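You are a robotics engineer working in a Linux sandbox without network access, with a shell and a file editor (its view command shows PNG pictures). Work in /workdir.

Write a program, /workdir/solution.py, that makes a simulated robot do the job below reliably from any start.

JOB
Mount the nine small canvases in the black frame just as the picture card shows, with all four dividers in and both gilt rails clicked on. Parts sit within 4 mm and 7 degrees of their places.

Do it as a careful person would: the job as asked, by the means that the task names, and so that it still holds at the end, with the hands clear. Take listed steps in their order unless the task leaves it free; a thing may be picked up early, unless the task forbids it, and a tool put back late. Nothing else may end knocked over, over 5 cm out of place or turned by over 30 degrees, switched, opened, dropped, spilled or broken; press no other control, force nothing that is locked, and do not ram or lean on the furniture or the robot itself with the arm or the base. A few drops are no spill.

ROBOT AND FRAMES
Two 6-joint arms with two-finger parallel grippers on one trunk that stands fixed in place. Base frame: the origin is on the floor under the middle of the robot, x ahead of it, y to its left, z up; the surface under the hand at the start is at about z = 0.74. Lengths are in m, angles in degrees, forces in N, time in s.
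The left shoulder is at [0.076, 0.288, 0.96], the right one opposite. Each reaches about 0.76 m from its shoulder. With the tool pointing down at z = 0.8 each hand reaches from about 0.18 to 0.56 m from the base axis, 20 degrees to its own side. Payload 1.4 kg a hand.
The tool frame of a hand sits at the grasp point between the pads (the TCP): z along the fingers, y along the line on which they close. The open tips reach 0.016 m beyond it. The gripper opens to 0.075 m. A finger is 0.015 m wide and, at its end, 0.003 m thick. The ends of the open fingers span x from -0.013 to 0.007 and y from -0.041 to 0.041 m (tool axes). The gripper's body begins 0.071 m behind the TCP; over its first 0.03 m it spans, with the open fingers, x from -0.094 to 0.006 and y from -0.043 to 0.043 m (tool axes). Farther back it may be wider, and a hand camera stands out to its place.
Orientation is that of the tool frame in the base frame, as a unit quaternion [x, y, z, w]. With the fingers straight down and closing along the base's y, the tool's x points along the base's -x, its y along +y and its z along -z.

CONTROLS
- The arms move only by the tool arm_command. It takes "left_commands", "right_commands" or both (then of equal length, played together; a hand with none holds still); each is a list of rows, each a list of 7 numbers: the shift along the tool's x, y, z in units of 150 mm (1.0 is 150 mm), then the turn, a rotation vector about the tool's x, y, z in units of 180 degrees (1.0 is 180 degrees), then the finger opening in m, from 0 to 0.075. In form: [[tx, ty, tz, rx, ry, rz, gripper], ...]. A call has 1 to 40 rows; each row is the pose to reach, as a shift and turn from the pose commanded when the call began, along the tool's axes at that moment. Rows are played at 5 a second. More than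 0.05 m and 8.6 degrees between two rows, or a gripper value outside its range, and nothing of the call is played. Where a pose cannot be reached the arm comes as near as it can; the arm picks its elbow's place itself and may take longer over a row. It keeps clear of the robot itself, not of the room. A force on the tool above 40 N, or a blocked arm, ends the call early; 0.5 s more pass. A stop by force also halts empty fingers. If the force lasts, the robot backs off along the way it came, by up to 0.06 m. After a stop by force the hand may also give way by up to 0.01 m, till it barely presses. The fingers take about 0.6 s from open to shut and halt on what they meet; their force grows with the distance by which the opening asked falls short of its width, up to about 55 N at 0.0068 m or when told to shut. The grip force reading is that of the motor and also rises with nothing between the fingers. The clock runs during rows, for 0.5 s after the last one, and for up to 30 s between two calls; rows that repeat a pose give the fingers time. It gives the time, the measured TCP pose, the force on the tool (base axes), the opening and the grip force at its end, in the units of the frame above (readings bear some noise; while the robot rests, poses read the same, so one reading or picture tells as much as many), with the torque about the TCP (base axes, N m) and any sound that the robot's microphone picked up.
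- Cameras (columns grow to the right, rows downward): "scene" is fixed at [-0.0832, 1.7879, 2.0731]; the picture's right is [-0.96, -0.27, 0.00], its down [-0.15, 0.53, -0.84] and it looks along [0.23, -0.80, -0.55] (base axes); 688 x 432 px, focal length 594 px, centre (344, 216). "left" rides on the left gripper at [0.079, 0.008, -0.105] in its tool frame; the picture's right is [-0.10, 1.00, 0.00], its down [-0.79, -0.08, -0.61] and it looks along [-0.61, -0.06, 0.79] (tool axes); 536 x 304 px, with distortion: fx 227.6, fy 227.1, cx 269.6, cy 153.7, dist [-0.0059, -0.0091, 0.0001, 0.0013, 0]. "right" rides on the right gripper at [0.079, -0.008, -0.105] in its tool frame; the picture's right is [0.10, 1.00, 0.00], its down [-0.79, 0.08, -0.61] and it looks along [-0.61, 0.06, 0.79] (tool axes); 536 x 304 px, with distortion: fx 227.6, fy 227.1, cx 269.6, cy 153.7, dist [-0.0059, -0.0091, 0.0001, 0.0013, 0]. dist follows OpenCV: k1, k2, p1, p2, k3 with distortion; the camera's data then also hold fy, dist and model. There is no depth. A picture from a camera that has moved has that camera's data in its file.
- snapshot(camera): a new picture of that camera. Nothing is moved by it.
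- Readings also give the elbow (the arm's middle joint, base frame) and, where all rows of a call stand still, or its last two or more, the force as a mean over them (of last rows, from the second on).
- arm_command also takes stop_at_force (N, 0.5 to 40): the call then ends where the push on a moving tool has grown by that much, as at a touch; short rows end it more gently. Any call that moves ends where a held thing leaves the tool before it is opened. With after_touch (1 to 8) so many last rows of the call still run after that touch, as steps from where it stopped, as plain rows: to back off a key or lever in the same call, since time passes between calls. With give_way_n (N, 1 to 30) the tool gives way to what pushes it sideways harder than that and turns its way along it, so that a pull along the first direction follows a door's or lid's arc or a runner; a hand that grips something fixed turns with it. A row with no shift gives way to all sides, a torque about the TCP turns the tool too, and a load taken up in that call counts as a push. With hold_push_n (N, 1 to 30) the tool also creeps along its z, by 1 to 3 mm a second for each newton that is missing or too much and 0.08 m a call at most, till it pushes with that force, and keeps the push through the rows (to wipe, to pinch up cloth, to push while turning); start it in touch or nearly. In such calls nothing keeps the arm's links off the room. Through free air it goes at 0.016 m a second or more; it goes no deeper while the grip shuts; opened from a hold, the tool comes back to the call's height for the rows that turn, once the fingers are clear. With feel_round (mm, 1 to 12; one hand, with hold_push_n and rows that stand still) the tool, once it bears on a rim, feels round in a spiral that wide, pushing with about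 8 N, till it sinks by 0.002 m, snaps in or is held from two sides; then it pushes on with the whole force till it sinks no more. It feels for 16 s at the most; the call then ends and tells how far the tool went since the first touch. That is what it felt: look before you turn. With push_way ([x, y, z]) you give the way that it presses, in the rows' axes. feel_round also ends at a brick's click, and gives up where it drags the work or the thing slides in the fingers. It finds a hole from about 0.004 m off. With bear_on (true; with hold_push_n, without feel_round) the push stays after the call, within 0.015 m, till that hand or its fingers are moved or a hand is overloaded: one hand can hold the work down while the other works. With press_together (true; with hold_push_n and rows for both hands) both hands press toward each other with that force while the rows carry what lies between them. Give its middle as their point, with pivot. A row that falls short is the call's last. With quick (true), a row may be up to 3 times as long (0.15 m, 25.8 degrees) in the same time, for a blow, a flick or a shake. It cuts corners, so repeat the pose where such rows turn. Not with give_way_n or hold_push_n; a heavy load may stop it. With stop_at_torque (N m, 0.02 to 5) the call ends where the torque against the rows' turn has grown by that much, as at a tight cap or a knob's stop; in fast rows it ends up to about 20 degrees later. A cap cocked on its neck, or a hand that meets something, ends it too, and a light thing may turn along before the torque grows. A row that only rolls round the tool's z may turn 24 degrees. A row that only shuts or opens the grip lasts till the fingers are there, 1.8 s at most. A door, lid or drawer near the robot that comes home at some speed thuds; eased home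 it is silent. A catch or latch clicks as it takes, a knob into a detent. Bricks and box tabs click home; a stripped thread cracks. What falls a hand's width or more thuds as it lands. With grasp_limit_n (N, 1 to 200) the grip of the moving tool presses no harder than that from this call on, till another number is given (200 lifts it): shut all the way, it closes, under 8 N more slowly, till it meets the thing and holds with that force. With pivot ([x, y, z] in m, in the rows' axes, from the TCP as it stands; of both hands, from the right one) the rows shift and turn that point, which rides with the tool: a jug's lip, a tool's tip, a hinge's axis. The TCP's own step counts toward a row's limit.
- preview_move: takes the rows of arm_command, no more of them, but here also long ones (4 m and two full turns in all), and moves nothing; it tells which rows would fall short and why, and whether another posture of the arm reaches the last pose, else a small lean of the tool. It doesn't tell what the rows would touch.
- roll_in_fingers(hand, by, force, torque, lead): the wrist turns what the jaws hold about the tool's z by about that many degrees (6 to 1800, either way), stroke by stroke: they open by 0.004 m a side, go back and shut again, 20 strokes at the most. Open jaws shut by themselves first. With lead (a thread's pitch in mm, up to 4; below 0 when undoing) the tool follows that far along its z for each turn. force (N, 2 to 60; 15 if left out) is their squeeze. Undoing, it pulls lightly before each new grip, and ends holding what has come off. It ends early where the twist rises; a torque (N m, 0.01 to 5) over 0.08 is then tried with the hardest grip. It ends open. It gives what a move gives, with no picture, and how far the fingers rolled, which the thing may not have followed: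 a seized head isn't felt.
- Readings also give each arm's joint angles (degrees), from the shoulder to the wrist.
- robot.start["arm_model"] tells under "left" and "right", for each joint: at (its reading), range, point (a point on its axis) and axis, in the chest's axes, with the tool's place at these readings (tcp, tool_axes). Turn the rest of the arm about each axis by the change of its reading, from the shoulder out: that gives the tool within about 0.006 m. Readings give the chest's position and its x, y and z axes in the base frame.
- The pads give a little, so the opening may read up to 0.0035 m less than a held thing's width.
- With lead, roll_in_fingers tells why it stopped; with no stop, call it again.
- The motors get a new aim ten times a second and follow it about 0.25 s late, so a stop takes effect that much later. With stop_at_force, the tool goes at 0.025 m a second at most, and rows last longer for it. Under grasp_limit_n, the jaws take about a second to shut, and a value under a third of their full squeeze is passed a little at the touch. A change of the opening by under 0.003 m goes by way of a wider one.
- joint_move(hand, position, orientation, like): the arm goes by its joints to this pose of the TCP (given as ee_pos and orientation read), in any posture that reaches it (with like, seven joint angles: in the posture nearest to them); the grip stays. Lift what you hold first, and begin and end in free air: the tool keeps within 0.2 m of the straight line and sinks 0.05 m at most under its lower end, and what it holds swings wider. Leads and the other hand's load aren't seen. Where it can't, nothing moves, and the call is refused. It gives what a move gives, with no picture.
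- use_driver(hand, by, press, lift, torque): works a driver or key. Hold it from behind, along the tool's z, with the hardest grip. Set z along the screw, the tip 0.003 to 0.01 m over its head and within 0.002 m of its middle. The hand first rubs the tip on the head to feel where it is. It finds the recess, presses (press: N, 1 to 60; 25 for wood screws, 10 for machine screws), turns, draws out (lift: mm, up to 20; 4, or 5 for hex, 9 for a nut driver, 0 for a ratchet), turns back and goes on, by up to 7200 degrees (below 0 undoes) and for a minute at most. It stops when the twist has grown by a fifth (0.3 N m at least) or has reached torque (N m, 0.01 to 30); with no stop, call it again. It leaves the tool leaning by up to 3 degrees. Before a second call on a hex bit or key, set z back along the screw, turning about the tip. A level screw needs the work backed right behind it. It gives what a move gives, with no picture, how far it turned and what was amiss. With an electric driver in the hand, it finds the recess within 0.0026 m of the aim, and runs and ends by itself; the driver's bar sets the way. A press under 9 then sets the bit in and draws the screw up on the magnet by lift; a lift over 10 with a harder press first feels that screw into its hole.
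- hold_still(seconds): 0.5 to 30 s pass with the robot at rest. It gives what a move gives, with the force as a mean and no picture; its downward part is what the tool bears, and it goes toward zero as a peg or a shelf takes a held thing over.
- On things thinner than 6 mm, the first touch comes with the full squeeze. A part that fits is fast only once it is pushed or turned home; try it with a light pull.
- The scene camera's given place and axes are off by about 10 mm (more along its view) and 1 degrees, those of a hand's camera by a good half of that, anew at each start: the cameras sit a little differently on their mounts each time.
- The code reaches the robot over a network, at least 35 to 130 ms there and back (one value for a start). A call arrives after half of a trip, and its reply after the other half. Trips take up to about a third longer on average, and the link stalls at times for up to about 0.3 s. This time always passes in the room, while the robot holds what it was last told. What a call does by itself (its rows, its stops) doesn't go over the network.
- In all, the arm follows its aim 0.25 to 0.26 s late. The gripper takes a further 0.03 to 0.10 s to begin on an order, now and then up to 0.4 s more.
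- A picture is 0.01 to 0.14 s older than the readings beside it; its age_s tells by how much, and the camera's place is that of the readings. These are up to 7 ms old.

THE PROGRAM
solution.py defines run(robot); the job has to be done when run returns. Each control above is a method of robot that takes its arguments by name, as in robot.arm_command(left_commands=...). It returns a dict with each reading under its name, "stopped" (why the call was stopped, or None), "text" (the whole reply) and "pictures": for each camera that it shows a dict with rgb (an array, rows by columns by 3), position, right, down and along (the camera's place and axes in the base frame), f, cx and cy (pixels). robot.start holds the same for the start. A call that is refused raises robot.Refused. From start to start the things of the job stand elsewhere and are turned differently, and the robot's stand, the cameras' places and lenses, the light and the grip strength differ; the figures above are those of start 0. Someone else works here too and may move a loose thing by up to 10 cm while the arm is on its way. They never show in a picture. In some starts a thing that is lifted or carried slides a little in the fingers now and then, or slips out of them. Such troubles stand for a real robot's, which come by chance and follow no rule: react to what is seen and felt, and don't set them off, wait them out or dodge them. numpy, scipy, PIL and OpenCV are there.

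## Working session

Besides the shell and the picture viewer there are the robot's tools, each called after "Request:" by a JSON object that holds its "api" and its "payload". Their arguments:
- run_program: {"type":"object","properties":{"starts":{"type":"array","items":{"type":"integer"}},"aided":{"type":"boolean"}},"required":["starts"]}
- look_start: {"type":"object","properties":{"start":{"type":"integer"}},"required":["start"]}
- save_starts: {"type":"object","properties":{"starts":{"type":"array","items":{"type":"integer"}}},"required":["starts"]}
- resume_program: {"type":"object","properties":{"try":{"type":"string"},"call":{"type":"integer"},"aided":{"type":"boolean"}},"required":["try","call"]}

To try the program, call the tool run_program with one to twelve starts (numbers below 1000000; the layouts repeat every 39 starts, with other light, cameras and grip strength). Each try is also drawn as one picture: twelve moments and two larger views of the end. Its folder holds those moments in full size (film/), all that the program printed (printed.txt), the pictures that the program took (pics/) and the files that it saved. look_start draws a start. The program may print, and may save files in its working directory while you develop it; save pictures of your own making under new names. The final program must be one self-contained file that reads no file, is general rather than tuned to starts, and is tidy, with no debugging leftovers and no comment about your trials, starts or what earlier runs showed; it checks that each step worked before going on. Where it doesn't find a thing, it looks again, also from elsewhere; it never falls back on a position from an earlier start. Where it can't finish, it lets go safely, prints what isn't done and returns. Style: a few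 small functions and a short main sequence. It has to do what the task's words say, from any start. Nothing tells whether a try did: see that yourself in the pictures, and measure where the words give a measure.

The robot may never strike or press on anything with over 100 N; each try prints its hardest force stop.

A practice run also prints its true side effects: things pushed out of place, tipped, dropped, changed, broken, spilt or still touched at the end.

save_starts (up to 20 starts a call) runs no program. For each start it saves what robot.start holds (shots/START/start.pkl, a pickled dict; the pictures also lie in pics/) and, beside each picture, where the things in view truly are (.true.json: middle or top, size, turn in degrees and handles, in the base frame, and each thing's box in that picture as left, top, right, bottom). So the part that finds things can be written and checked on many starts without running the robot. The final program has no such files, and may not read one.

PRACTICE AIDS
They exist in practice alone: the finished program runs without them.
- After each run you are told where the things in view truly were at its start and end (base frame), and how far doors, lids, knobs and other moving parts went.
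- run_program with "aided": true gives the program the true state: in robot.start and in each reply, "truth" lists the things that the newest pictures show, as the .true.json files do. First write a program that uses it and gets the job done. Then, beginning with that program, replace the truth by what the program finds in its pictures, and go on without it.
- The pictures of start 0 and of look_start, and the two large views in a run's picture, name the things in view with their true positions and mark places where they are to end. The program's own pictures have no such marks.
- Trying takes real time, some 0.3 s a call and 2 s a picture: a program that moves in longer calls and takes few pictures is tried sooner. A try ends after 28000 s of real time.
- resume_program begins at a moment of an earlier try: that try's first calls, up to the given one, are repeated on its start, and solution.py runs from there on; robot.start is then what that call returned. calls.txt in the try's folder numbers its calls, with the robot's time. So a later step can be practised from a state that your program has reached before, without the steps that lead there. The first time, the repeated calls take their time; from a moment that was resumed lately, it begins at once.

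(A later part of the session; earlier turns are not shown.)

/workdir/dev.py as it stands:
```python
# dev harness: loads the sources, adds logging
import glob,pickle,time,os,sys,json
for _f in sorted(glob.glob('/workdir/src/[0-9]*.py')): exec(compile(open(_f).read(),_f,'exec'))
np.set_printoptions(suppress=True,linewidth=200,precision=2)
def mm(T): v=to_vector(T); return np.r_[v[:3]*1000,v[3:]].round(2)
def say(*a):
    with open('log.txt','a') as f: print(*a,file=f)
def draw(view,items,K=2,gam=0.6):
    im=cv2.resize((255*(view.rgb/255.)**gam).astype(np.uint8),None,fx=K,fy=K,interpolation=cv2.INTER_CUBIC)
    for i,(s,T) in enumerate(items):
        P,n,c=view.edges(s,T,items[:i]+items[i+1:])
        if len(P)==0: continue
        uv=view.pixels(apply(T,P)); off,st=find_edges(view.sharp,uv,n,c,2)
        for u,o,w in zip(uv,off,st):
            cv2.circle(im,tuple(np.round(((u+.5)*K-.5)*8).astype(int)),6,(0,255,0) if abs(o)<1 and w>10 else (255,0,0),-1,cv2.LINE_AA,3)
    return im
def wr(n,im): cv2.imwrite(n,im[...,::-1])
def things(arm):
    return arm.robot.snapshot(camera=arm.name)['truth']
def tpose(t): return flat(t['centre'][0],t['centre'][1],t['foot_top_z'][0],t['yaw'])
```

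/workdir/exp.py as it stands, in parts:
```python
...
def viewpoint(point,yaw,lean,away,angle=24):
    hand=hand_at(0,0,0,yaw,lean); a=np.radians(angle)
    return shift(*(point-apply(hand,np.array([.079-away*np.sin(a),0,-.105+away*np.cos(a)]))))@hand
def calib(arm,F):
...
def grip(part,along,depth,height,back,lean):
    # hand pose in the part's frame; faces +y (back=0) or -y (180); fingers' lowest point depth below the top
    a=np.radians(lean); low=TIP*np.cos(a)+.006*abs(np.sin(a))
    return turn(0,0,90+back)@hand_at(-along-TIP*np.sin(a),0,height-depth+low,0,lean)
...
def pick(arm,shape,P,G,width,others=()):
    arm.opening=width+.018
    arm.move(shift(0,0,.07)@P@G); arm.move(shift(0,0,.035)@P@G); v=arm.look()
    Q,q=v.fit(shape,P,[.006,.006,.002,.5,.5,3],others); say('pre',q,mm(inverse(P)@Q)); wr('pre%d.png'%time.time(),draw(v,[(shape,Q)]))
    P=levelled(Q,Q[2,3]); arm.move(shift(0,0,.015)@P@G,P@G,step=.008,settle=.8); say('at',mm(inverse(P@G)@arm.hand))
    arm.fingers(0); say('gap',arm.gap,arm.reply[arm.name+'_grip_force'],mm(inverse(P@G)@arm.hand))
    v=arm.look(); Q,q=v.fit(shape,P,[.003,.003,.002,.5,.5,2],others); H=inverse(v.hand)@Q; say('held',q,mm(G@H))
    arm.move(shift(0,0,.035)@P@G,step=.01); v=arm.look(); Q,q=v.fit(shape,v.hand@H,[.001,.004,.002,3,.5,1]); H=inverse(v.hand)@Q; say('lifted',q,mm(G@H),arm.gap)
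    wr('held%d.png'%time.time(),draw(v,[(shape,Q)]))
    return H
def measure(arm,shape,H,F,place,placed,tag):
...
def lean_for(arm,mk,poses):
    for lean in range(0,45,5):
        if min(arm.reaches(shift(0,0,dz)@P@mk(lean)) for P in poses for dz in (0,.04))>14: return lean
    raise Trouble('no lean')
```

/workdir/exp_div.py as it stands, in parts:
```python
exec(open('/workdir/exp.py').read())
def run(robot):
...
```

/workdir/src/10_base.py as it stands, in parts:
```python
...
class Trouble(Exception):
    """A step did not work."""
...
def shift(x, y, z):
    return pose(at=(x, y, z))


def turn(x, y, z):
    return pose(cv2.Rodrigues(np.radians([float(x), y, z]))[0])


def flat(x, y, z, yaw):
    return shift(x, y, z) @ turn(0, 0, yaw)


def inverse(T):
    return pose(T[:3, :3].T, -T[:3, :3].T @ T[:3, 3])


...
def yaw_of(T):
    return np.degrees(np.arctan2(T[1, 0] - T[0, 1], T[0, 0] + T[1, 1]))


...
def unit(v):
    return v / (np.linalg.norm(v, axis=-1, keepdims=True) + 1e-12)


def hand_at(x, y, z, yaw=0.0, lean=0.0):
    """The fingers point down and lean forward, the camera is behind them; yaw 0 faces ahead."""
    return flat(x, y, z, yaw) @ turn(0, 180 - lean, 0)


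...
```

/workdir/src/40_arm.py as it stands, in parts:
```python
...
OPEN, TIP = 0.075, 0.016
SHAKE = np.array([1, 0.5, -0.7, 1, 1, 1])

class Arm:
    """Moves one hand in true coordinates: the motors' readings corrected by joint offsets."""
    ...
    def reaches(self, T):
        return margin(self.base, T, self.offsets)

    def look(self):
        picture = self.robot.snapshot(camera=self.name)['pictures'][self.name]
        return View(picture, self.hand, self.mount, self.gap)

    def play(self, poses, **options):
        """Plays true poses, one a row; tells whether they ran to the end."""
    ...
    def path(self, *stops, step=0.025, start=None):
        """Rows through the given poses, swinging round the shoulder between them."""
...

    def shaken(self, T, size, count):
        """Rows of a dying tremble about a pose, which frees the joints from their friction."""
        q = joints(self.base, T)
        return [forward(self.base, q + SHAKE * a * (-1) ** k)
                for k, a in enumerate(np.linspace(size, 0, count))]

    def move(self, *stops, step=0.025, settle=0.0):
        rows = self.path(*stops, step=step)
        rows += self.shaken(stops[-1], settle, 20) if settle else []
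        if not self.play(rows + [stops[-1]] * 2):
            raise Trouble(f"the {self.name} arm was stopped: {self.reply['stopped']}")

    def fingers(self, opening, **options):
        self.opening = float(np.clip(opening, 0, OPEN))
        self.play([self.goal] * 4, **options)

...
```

Request:
{"api": "run_program", "payload": {"starts": [23,11]}}

```text
start 23: the program crashed; ended at 27 s after 6 calls; force stops 0; side effects: none; picture: runs/010_start23/film.png
truly, at the start (base frame, m): floater frame middle [0.388, -0.085, 0.751], turned -90.0 degrees; short divider middle [0.383, 0.218, 0.757], turned -91.0 degrees; long divider middle [0.382, 0.174, 0.757], turned -91.0 degrees; short divider middle [0.381, 0.13, 0.757], turned -91.0 degrees; long divider middle [0.38, 0.086, 0.757], turned -91.0 degrees; moon canvas middle [0.608, -0.274, 0.751], turned 115.0 degrees; cloud canvas middle [0.266, -0.512, 0.751], turned 58.0 degrees; bird canvas middle [0.4, -0.255, 0.751], turned 71.0 degrees; mountain canvas middle [0.47, -0.498, 0.751], turned -155.0 degrees; sun canvas middle [0.298, -0.27, 0.751], turned 18.0 degrees; barn canvas middle [0.406, -0.402, 0.751], turned -173.0 degrees; lake canvas middle [0.213, -0.305, 0.751], turned -142.0 degrees; tree canvas middle [0.513, -0.307, 0.751], turned 153.0 degrees; field canvas middle [0.212, -0.201, 0.751], turned -126.0 degrees; gilt rail middle [0.369, 0.275, 0.747], turned -89.0 degrees; gilt rail middle [0.536, 0.375, 0.747], turned -104.0 degrees
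truly, at the end (base frame, m): floater frame middle [0.388, -0.085, 0.751], turned -90.0 degrees; short divider middle [0.383, 0.218, 0.757], turned -91.0 degrees; long divider middle [0.382, 0.174, 0.757], turned -91.0 degrees; short divider middle [0.381, 0.13, 0.757], turned -91.0 degrees; long divider middle [0.38, 0.086, 0.757], turned -91.0 degrees; moon canvas middle [0.608, -0.274, 0.751], turned 115.0 degrees; cloud canvas middle [0.266, -0.512, 0.751], turned 58.0 degrees; bird canvas middle [0.4, -0.255, 0.751], turned 71.0 degrees; mountain canvas middle [0.47, -0.498, 0.751], turned -155.0 degrees; sun canvas middle [0.298, -0.27, 0.751], turned 18.0 degrees; barn canvas middle [0.406, -0.402, 0.751], turned -173.0 degrees; lake canvas middle [0.213, -0.305, 0.751], turned -142.0 degrees; tree canvas middle [0.513, -0.307, 0.751], turned 153.0 degrees; field canvas middle [0.212, -0.201, 0.751], turned -126.0 degrees; gilt rail middle [0.369, 0.275, 0.747], turned -89.0 degrees; gilt rail middle [0.536, 0.375, 0.747], turned -104.0 degrees
Traceback (most recent call last):
  File "solution.py", line 14, in run
    L.play([shift(*rs.randn(3)*.005)@T]*2+f(T)+[T]); out[k].append(np.r_[(L.hand-T)[:3,3]*1000,to_vector(L.hand@inverse(T))[3:]])
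    ~~~~~~^^^^^^^^^^^^^^^^^^^^^^^^^^^^^^^^^^^^^^^^^
  File "/workdir/src/40_arm.py", line 55, in play
    self.note(self.robot.arm_command(**{self.name + '_commands': rows}, **options))
              ~~~~~~~~~~~~~~~~~~~~~~^^^^^^^^^^^^^^^^^^^^^^^^^^^^^^^^^^^^^^^^^^^^^^
Refused: row 4 steps farther than a row can; nothing moved

start 11: the program crashed; ended at 27 s after 6 calls; force stops 0; side effects: none; picture: runs/010_start11/film.png
truly, at the start (base frame, m): floater frame middle [0.438, 0.015, 0.751], turned -90.0 degrees; short divider middle [0.447, 0.309, 0.757], turned -93.0 degrees; long divider middle [0.445, 0.265, 0.757], turned -93.0 degrees; short divider middle [0.443, 0.221, 0.757], turned -93.0 degrees; long divider middle [0.441, 0.177, 0.757], turned -93.0 degrees; moon canvas middle [0.517, -0.295, 0.751], turned 144.0 degrees; cloud canvas middle [0.374, -0.306, 0.751], turned -20.0 degrees; bird canvas middle [0.261, -0.01, 0.751], turned 101.0 degrees; mountain canvas middle [0.494, -0.414, 0.751], turned 161.0 degrees; sun canvas middle [0.265, -0.295, 0.751], turned 19.0 degrees; barn canvas middle [0.399, -0.179, 0.751], turned 109.0 degrees; lake canvas middle [0.637, -0.338, 0.751], turned -133.0 degrees; tree canvas middle [0.541, -0.186, 0.751], turned 5.0 degrees; field canvas middle [0.305, -0.158, 0.751], turned -48.0 degrees; gilt rail middle [0.393, 0.378, 0.747], turned -89.0 degrees; gilt rail middle [0.523, 0.428, 0.747], turned 87.0 degrees
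truly, at the end (base frame, m): floater frame middle [0.438, 0.015, 0.751], turned -90.0 degrees; short divider middle [0.447, 0.309, 0.757], turned -93.0 degrees; long divider middle [0.445, 0.265, 0.757], turned -93.0 degrees; short divider middle [0.443, 0.221, 0.757], turned -93.0 degrees; long divider middle [0.441, 0.177, 0.757], turned -93.0 degrees; moon canvas middle [0.517, -0.295, 0.751], turned 144.0 degrees; cloud canvas middle [0.374, -0.306, 0.751], turned -20.0 degrees; bird canvas middle [0.261, -0.01, 0.751], turned 101.0 degrees; mountain canvas middle [0.494, -0.414, 0.751], turned 161.0 degrees; sun canvas middle [0.265, -0.295, 0.751], turned 19.0 degrees; barn canvas middle [0.399, -0.179, 0.751], turned 109.0 degrees; lake canvas middle [0.637, -0.338, 0.751], turned -133.0 degrees; tree canvas middle [0.541, -0.186, 0.751], turned 5.0 degrees; field canvas middle [0.305, -0.158, 0.751], turned -48.0 degrees; gilt rail middle [0.393, 0.378, 0.747], turned -89.0 degrees; gilt rail middle [0.523, 0.428, 0.747], turned 87.0 degrees
Traceback (most recent call last):
  File "solution.py", line 14, in run
    L.play([shift(*rs.randn(3)*.005)@T]*2+f(T)+[T]); out[k].append(np.r_[(L.hand-T)[:3,3]*1000,to_vector(L.hand@inverse(T))[3:]])
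    ~~~~~~^^^^^^^^^^^^^^^^^^^^^^^^^^^^^^^^^^^^^^^^^
  File "/workdir/src/40_arm.py", line 55, in play
    self.note(self.robot.arm_command(**{self.name + '_commands': rows}, **options))
              ~~~~~~~~~~~~~~~~~~~~~~^^^^^^^^^^^^^^^^^^^^^^^^^^^^^^^^^^^^^^^^^^^^^^
Refused: row 4 steps farther than a row can; nothing moved
```

```bash
cd /workdir && for d in $(ls -d runs/* | tail -2); do cat $d/log.txt; echo; done
```

```text
cat: runs/010_start11/log.txt: No such file or directory
cat: runs/010_start23/log.txt: No such file or directory
```

```bash
cd /workdir && sed -i 's/SHAKE = np.array(\[1, 0.5/SHAKE = np.array([-1, 0.5/' src/40_arm.py
```

```text
(no output)
```

Request:
{"api": "run_program", "payload": {"starts": [23,11], "aided": true}}

```text
start 23: the program ran to its end; ended at 491 s after 91 calls; force stops 0; side effects: none; picture: runs/011_start23/film.png
truly, at the start (base frame, m): floater frame middle [0.388, -0.085, 0.751], turned -90.0 degrees; short divider middle [0.383, 0.218, 0.757], turned -91.0 degrees; long divider middle [0.382, 0.174, 0.757], turned -91.0 degrees; short divider middle [0.381, 0.13, 0.757], turned -91.0 degrees; long divider middle [0.38, 0.086, 0.757], turned -91.0 degrees; moon canvas middle [0.608, -0.274, 0.751], turned 115.0 degrees; cloud canvas middle [0.266, -0.512, 0.751], turned 58.0 degrees; bird canvas middle [0.4, -0.255, 0.751], turned 71.0 degrees; mountain canvas middle [0.47, -0.498, 0.751], turned -155.0 degrees; sun canvas middle [0.298, -0.27, 0.751], turned 18.0 degrees; barn canvas middle [0.406, -0.402, 0.751], turned -173.0 degrees; lake canvas middle [0.213, -0.305, 0.751], turned -142.0 degrees; tree canvas middle [0.513, -0.307, 0.751], turned 153.0 degrees; field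 canvas middle [0.212, -0.201, 0.751], turned -126.0 degrees; gilt rail middle [0.369, 0.275, 0.747], turned -89.0 degrees; gilt rail middle [0.536, 0.375, 0.747], turned -104.0 degrees
truly, at the end (base frame, m): floater frame middle [0.388, -0.085, 0.751], turned -90.0 degrees; short divider middle [0.383, 0.218, 0.757], turned -91.0 degrees; long divider middle [0.382, 0.174, 0.757], turned -91.0 degrees; short divider middle [0.381, 0.13, 0.757], turned -91.0 degrees; long divider middle [0.38, 0.086, 0.757], turned -91.0 degrees; moon canvas middle [0.608, -0.274, 0.751], turned 115.0 degrees; cloud canvas middle [0.266, -0.512, 0.751], turned 58.0 degrees; bird canvas middle [0.4, -0.255, 0.751], turned 71.0 degrees; mountain canvas middle [0.47, -0.498, 0.751], turned -155.0 degrees; sun canvas middle [0.298, -0.27, 0.751], turned 18.0 degrees; barn canvas middle [0.406, -0.402, 0.751], turned -173.0 degrees; lake canvas middle [0.213, -0.305, 0.751], turned -142.0 degrees; tree canvas middle [0.513, -0.307, 0.751], turned 153.0 degrees; field canvas middle [0.212, -0.201, 0.751], turned -126.0 degrees; gilt rail middle [0.369, 0.275, 0.747], turned -89.0 degrees; gilt rail middle [0.536, 0.375, 0.747], turned -104.0 degrees

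start 11: the program ran to its end; ended at 495 s after 91 calls; force stops 0; side effects: none; picture: runs/011_start11/film.png
truly, at the start (base frame, m): floater frame middle [0.438, 0.015, 0.751], turned -90.0 degrees; short divider middle [0.447, 0.309, 0.757], turned -93.0 degrees; long divider middle [0.445, 0.265, 0.757], turned -93.0 degrees; short divider middle [0.443, 0.221, 0.757], turned -93.0 degrees; long divider middle [0.441, 0.177, 0.757], turned -93.0 degrees; moon canvas middle [0.517, -0.295, 0.751], turned 144.0 degrees; cloud canvas middle [0.374, -0.306, 0.751], turned -20.0 degrees; bird canvas middle [0.261, -0.01, 0.751], turned 101.0 degrees; mountain canvas middle [0.494, -0.414, 0.751], turned 161.0 degrees; sun canvas middle [0.265, -0.295, 0.751], turned 19.0 degrees; barn canvas middle [0.399, -0.179, 0.751], turned 109.0 degrees; lake canvas middle [0.637, -0.338, 0.751], turned -133.0 degrees; tree canvas middle [0.541, -0.186, 0.751], turned 5.0 degrees; field canvas middle [0.305, -0.158, 0.751], turned -48.0 degrees; gilt rail middle [0.393, 0.378, 0.747], turned -89.0 degrees; gilt rail middle [0.523, 0.428, 0.747], turned 87.0 degrees
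truly, at the end (base frame, m): floater frame middle [0.438, 0.015, 0.751], turned -90.0 degrees; short divider middle [0.447, 0.309, 0.757], turned -93.0 degrees; long divider middle [0.445, 0.265, 0.757], turned -93.0 degrees; short divider middle [0.443, 0.221, 0.757], turned -93.0 degrees; long divider middle [0.441, 0.177, 0.757], turned -93.0 degrees; moon canvas middle [0.517, -0.295, 0.751], turned 144.0 degrees; cloud canvas middle [0.374, -0.306, 0.751], turned -20.0 degrees; bird canvas middle [0.261, -0.01, 0.751], turned 101.0 degrees; mountain canvas middle [0.494, -0.414, 0.751], turned 161.0 degrees; sun canvas middle [0.265, -0.295, 0.751], turned 19.0 degrees; barn canvas middle [0.399, -0.179, 0.751], turned 109.0 degrees; lake canvas middle [0.637, -0.338, 0.751], turned -133.0 degrees; tree canvas middle [0.541, -0.186, 0.751], turned 5.0 degrees; field canvas middle [0.305, -0.158, 0.751], turned -48.0 degrees; gilt rail middle [0.393, 0.378, 0.747], turned -89.0 degrees; gilt rail middle [0.523, 0.428, 0.747], turned 87.0 degrees
```

```bash
cd /workdir && for d in $(ls -d runs/* | tail -2); do cat $d/log.txt; echo; done
```

```text
c5p4n20  mean [-0.12 -0.05 -0.38 -0.12  0.12  0.07] sd [0.66 0.56 0.89 0.09 0.17 0.11]
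c4p6n24  mean [-0.03  0.06 -0.61 -0.13  0.12  0.04] sd [0.46 0.43 0.64 0.13 0.1  0.09]
c4p4n32  mean [-0.46  0.24 -0.98 -0.07  0.18  0.06] sd [0.44 0.38 0.65 0.11 0.09 0.09]
c5z      mean [ 0.1  -0.1   0.   -0.16  0.05  0.05] sd [0.21 0.31 0.53 0.12 0.09 0.1 ]
j2       mean [-0.06  0.09  0.1  -0.08  0.07  0.03] sd [0.57 0.22 0.91 0.1  0.08 0.14]
j12      mean [-0.21  0.29 -0.66 -0.08  0.09  0.08] sd [0.24 0.36 0.65 0.12 0.12 0.11]
c5to2    mean [-0.72  0.69 -1.38 -0.03  0.21  0.06] sd [0.35 0.65 0.73 0.19 0.09 0.06]
c7p3     mean [ 0.29  0.07  0.07 -0.1   0.03  0.09] sd [0.33 0.47 0.43 0.12 0.14 0.08]
c5z2     mean [-0.39  0.24 -0.89 -0.09  0.14  0.04] sd [0.26 0.31 0.45 0.11 0.13 0.11]
none     mean [-0.24 -0.03 -0.64 -0.13  0.07  0.01] sd [0.98 1.12 2.8  0.23 0.36 0.11]

c5p4n20  mean [-0.24  0.34 -0.75  0.11  0.02  0.01] sd [0.46 0.39 0.62 0.16 0.15 0.08]
c4p6n24  mean [-0.12  0.2  -0.51  0.11 -0.02  0.01] sd [0.53 0.51 0.55 0.13 0.11 0.1 ]
c4p4n32  mean [-0.17  0.26 -0.37  0.09  0.02  0.05] sd [0.41 0.41 0.64 0.11 0.11 0.07]
c5z      mean [-0.32  0.28 -0.6   0.13  0.02  0.02] sd [0.32 0.37 0.61 0.14 0.08 0.1 ]
j2       mean [-0.37  0.02 -0.13  0.08  0.07 -0.08] sd [0.38 0.34 0.61 0.08 0.12 0.07]
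j12      mean [-0.37  0.36 -0.44  0.22  0.07  0.01] sd [0.5  0.36 0.89 0.11 0.08 0.14]
c5to2    mean [-0.51  0.59 -0.81  0.15  0.05  0.04] sd [0.68 0.54 0.88 0.14 0.13 0.12]
c7p3     mean [-0.11  0.47 -0.45  0.15 -0.06  0.05] sd [0.29 0.35 0.61 0.1  0.14 0.07]
c5z2     mean [-0.34  0.33 -0.99  0.15  0.04  0.01] sd [0.46 0.49 0.52 0.09 0.13 0.08]
none     mean [ 0.06 -0.03 -0.53  0.06 -0.02 -0.01] sd [0.92 1.16 2.91 0.24 0.35 0.09]
```

```bash
cd /workdir && python3 - <<'E'
s=open('src/40_arm.py').read()
a=s.index('    def shaken'); b=s.index('    def fingers')
s=s[:a]+'''    def move(self, *stops, step=0.025, settle=0.0):
        rows = self.path(*stops, step=step)
        rows += stirred([stops[-1]] * 18, settle, 0) if settle else []
        if not self.play(rows + [stops[-1]] * 2):
            raise Trouble(f"the {self.name} arm was stopped: {self.reply['stopped']}")

'''+s[b:]
s=s.replace('''SHAKE = np.array([-1, 0.5, -0.7, 1, 1, 1])
''','''

def stirred(rows, first, last, period=3):
    """The rows with small level circles laid over them, which free the joints from friction."""
    phases = 2 * np.pi * np.arange(len(rows)) / period
    return [shift(radius * np.cos(phase), radius * np.sin(phase), 0) @ T
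            for T, radius, phase in zip(rows, np.linspace(first, last, len(rows)), phases)]
''')
open('src/40_arm.py','w').write(s)
s=open('exp.py').read()
s=s.replace('settle=.8','settle=.006')
s+='''
def snd(arm):
    t=[l for l in arm.reply['text'].split('\\n') if not l.startswith(('left','right','time','chest'))]
    if t: say('   TEXT',t,[k for k in arm.reply if not k.startswith(('left','right','time','chest'))])
def put(arm,shape,H,F,place,placed,rim):
    tgt=lambda dz:F@shift(0,0,dz)@place@inverse(H)
    arm.move(tgt(.04)); F,H,E=measure(arm,shape,H,F,place,placed,'high')
    for k in range(3):
        arm.move(tgt(rim+.005),step=.01,settle=.007); F,H,E=measure(arm,shape,H,F,place,placed,'hover')
        if abs(E[0,3])<.0006 and abs(E[1,3])<.0008 and abs(yaw_of(E))<.25: break
    for k in range(3):
        arm.play(stirred([tgt(z) for z in np.linspace(rim+.003 if k==0 else -.005,-.005,21)],.004+.002*k,.003)+[tgt(-.005)]*2); snd(arm)
        F2,H2,E=measure(arm,shape,H,F,place,placed,'down')
        if E[2,3]<.0015: break
    return F,H
def check(arm,F,items):
    arm.opening=0; c=F[:3,3]; d=c-arm.base; rad=np.degrees(np.arctan2(d[1],d[0]))
    T=viewpoint(c,rad,5,.25,26)
    for k in range(20):
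        if arm.reaches(T)<8: T=shift(*(-unit(d*[1,1,0])*.01))@T
    arm.move(T); v=arm.look(); G,q=v.fit(FRAME,F,[.004,.004,.003,1,1,1],[(s,F@T) for s,T in items]); sc=[(FRAME,G)]+[(s,G@T) for s,T in items]
    for i,(s,T) in enumerate(items):
        Q,q=v.fit(s,G@T,[.003,.003,.003,2,1,1],sc[:i+1]+sc[i+2:],searches=(5,3,2,2)); say('  check',i,'%.2f'%q,mm(inverse(G@T)@Q))
    wr('check%d.png'%time.time(),draw(v,sc)); return G
'''
open('exp.py','w').write(s)
E
cat > solution.py <<'E'
exec(open('/workdir/exp.py').read())
def run(robot):
    L,R=Arm(robot,'left',1),Arm(robot,'right',-1); tr=robot.start['truth']
    F=tpose([t for t in tr if 'frame' in t['name']][0])
    R.move(hand_at(.25,-.5,.95,-45))
    F=calib(L,F); placed=[]
    for nm,shape,i,place,rim in (('short divider',SHORT,0,flat(.033,0,.006,0),.01),('short divider',SHORT,1,flat(-.033,0,.006,0),.01),
            ('long divider',LONG,0,flat(0,.033,.006,-90),.005),('long divider',LONG,1,flat(0,-.033,.006,-90),.005),('gilt rail',RAIL,0,flat(-.107,0,.016,0),.007)):
        P=tpose(sorted([t for t in tr if t['name']==nm],key=lambda t:t['centre'][1])[i])
        if P[0,1]<0: P=P@turn(0,0,180)
        mk=lambda l:grip(shape,.056,.007,shape.height,0,l); l=lean_for(L,mk,[P,F@place]); G=mk(l); say('==',nm,'lean',l)
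        H=pick(L,shape,P,G,2*shape.half[0])
        F,H=put(L,shape,H,F,place,placed,rim)
        if shape is RAIL:
            for dz in (-.01,-.015,-.02,-.03,-.04):
                L.move(F@shift(0,0,dz)@place@inverse(H),step=.002); snd(L); measure(L,shape,H,F,place,placed,'press%d'%(dz*1000))
        L.move(F@shift(0,0,-.002)@place@inverse(H),step=.005)
        L.fingers(2*shape.half[0]+.008); L.move(shift(0,0,.04)@L.goal,step=.01); placed.append((shape,place)); F=check(L,F,placed)
E
```

```text
(no output)
```

Request:
{"api": "run_program", "payload": {"starts": [23,11], "aided": true}}

```text
start 23: the program ran to its end; ended at 282 s after 149 calls; force stops 0; side effects: none; picture: runs/012_start23/film.png
truly, at the start (base frame, m): floater frame middle [0.388, -0.085, 0.751], turned -90.0 degrees; short divider middle [0.383, 0.218, 0.757], turned -91.0 degrees; long divider middle [0.382, 0.174, 0.757], turned -91.0 degrees; short divider middle [0.381, 0.13, 0.757], turned -91.0 degrees; long divider middle [0.38, 0.086, 0.757], turned -91.0 degrees; moon canvas middle [0.608, -0.274, 0.751], turned 115.0 degrees; cloud canvas middle [0.266, -0.512, 0.751], turned 58.0 degrees; bird canvas middle [0.4, -0.255, 0.751], turned 71.0 degrees; mountain canvas middle [0.47, -0.498, 0.751], turned -155.0 degrees; sun canvas middle [0.298, -0.27, 0.751], turned 18.0 degrees; barn canvas middle [0.406, -0.402, 0.751], turned -173.0 degrees; lake canvas middle [0.213, -0.305, 0.751], turned -142.0 degrees; tree canvas middle [0.513, -0.307, 0.751], turned 153.0 degrees; field canvas middle [0.212, -0.201, 0.751], turned -126.0 degrees; gilt rail middle [0.369, 0.275, 0.747], turned -89.0 degrees; gilt rail middle [0.536, 0.375, 0.747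], turned -104.0 degrees
truly, at the end (base frame, m): floater frame middle [0.387, -0.084, 0.751], turned -90.0 degrees; short divider middle [0.388, -0.049, 0.753], turned -90.0 degrees; long divider middle [0.356, -0.084, 0.759], turned -178.0 degrees; short divider middle [0.386, -0.117, 0.751], turned -90.0 degrees; long divider middle [0.425, -0.084, 0.759], turned -179.0 degrees; moon canvas middle [0.608, -0.274, 0.751], turned 115.0 degrees; cloud canvas middle [0.266, -0.512, 0.751], turned 58.0 degrees; bird canvas middle [0.4, -0.255, 0.751], turned 71.0 degrees; mountain canvas middle [0.47, -0.498, 0.751], turned -155.0 degrees; sun canvas middle [0.298, -0.27, 0.751], turned 18.0 degrees; barn canvas middle [0.406, -0.402, 0.751], turned -173.0 degrees; lake canvas middle [0.213, -0.305, 0.751], turned -142.0 degrees; tree canvas middle [0.513, -0.307, 0.751], turned 153.0 degrees; field canvas middle [0.212, -0.201, 0.751], turned -126.0 degrees; gilt rail middle [0.297, 0.054, 0.747], turned -93.0 degrees; gilt rail middle [0.536, 0.375, 0.747], turned -104.0 degrees

start 11: the program ran to its end; ended at 303 s after 155 calls; force stops 0; side effects: none; picture: runs/012_start11/film.png
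truly, at the start (base frame, m): floater frame middle [0.438, 0.015, 0.751], turned -90.0 degrees; short divider middle [0.447, 0.309, 0.757], turned -93.0 degrees; long divider middle [0.445, 0.265, 0.757], turned -93.0 degrees; short divider middle [0.443, 0.221, 0.757], turned -93.0 degrees; long divider middle [0.441, 0.177, 0.757], turned -93.0 degrees; moon canvas middle [0.517, -0.295, 0.751], turned 144.0 degrees; cloud canvas middle [0.374, -0.306, 0.751], turned -20.0 degrees; bird canvas middle [0.261, -0.01, 0.751], turned 101.0 degrees; mountain canvas middle [0.494, -0.414, 0.751], turned 161.0 degrees; sun canvas middle [0.265, -0.295, 0.751], turned 19.0 degrees; barn canvas middle [0.399, -0.179, 0.751], turned 109.0 degrees; lake canvas middle [0.637, -0.338, 0.751], turned -133.0 degrees; tree canvas middle [0.541, -0.186, 0.751], turned 5.0 degrees; field canvas middle [0.305, -0.158, 0.751], turned -48.0 degrees; gilt rail middle [0.393, 0.378, 0.747], turned -89.0 degrees; gilt rail middle [0.523, 0.428, 0.747], turned 87.0 degrees
truly, at the end (base frame, m): floater frame middle [0.437, 0.018, 0.751], turned -89.0 degrees; short divider middle [0.437, 0.05, 0.751], turned -89.0 degrees; long divider middle [0.406, 0.017, 0.758], turned -178.0 degrees; short divider middle [0.438, -0.014, 0.753], turned 92.0 degrees; long divider middle [0.474, 0.018, 0.759], turned -177.0 degrees; moon canvas middle [0.517, -0.295, 0.751], turned 144.0 degrees; cloud canvas middle [0.374, -0.306, 0.751], turned -20.0 degrees; bird canvas middle [0.261, -0.01, 0.751], turned 101.0 degrees; mountain canvas middle [0.494, -0.414, 0.751], turned 161.0 degrees; sun canvas middle [0.265, -0.295, 0.751], turned 19.0 degrees; barn canvas middle [0.399, -0.179, 0.751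], turned 109.0 degrees; lake canvas middle [0.637, -0.338, 0.751], turned -133.0 degrees; tree canvas middle [0.541, -0.186, 0.751], turned 5.0 degrees; field canvas middle [0.305, -0.158, 0.751], turned -48.0 degrees; gilt rail middle [0.436, 0.126, 0.763], turned -89.0 degrees; gilt rail middle [0.523, 0.428, 0.747], turned 87.0 degrees
```

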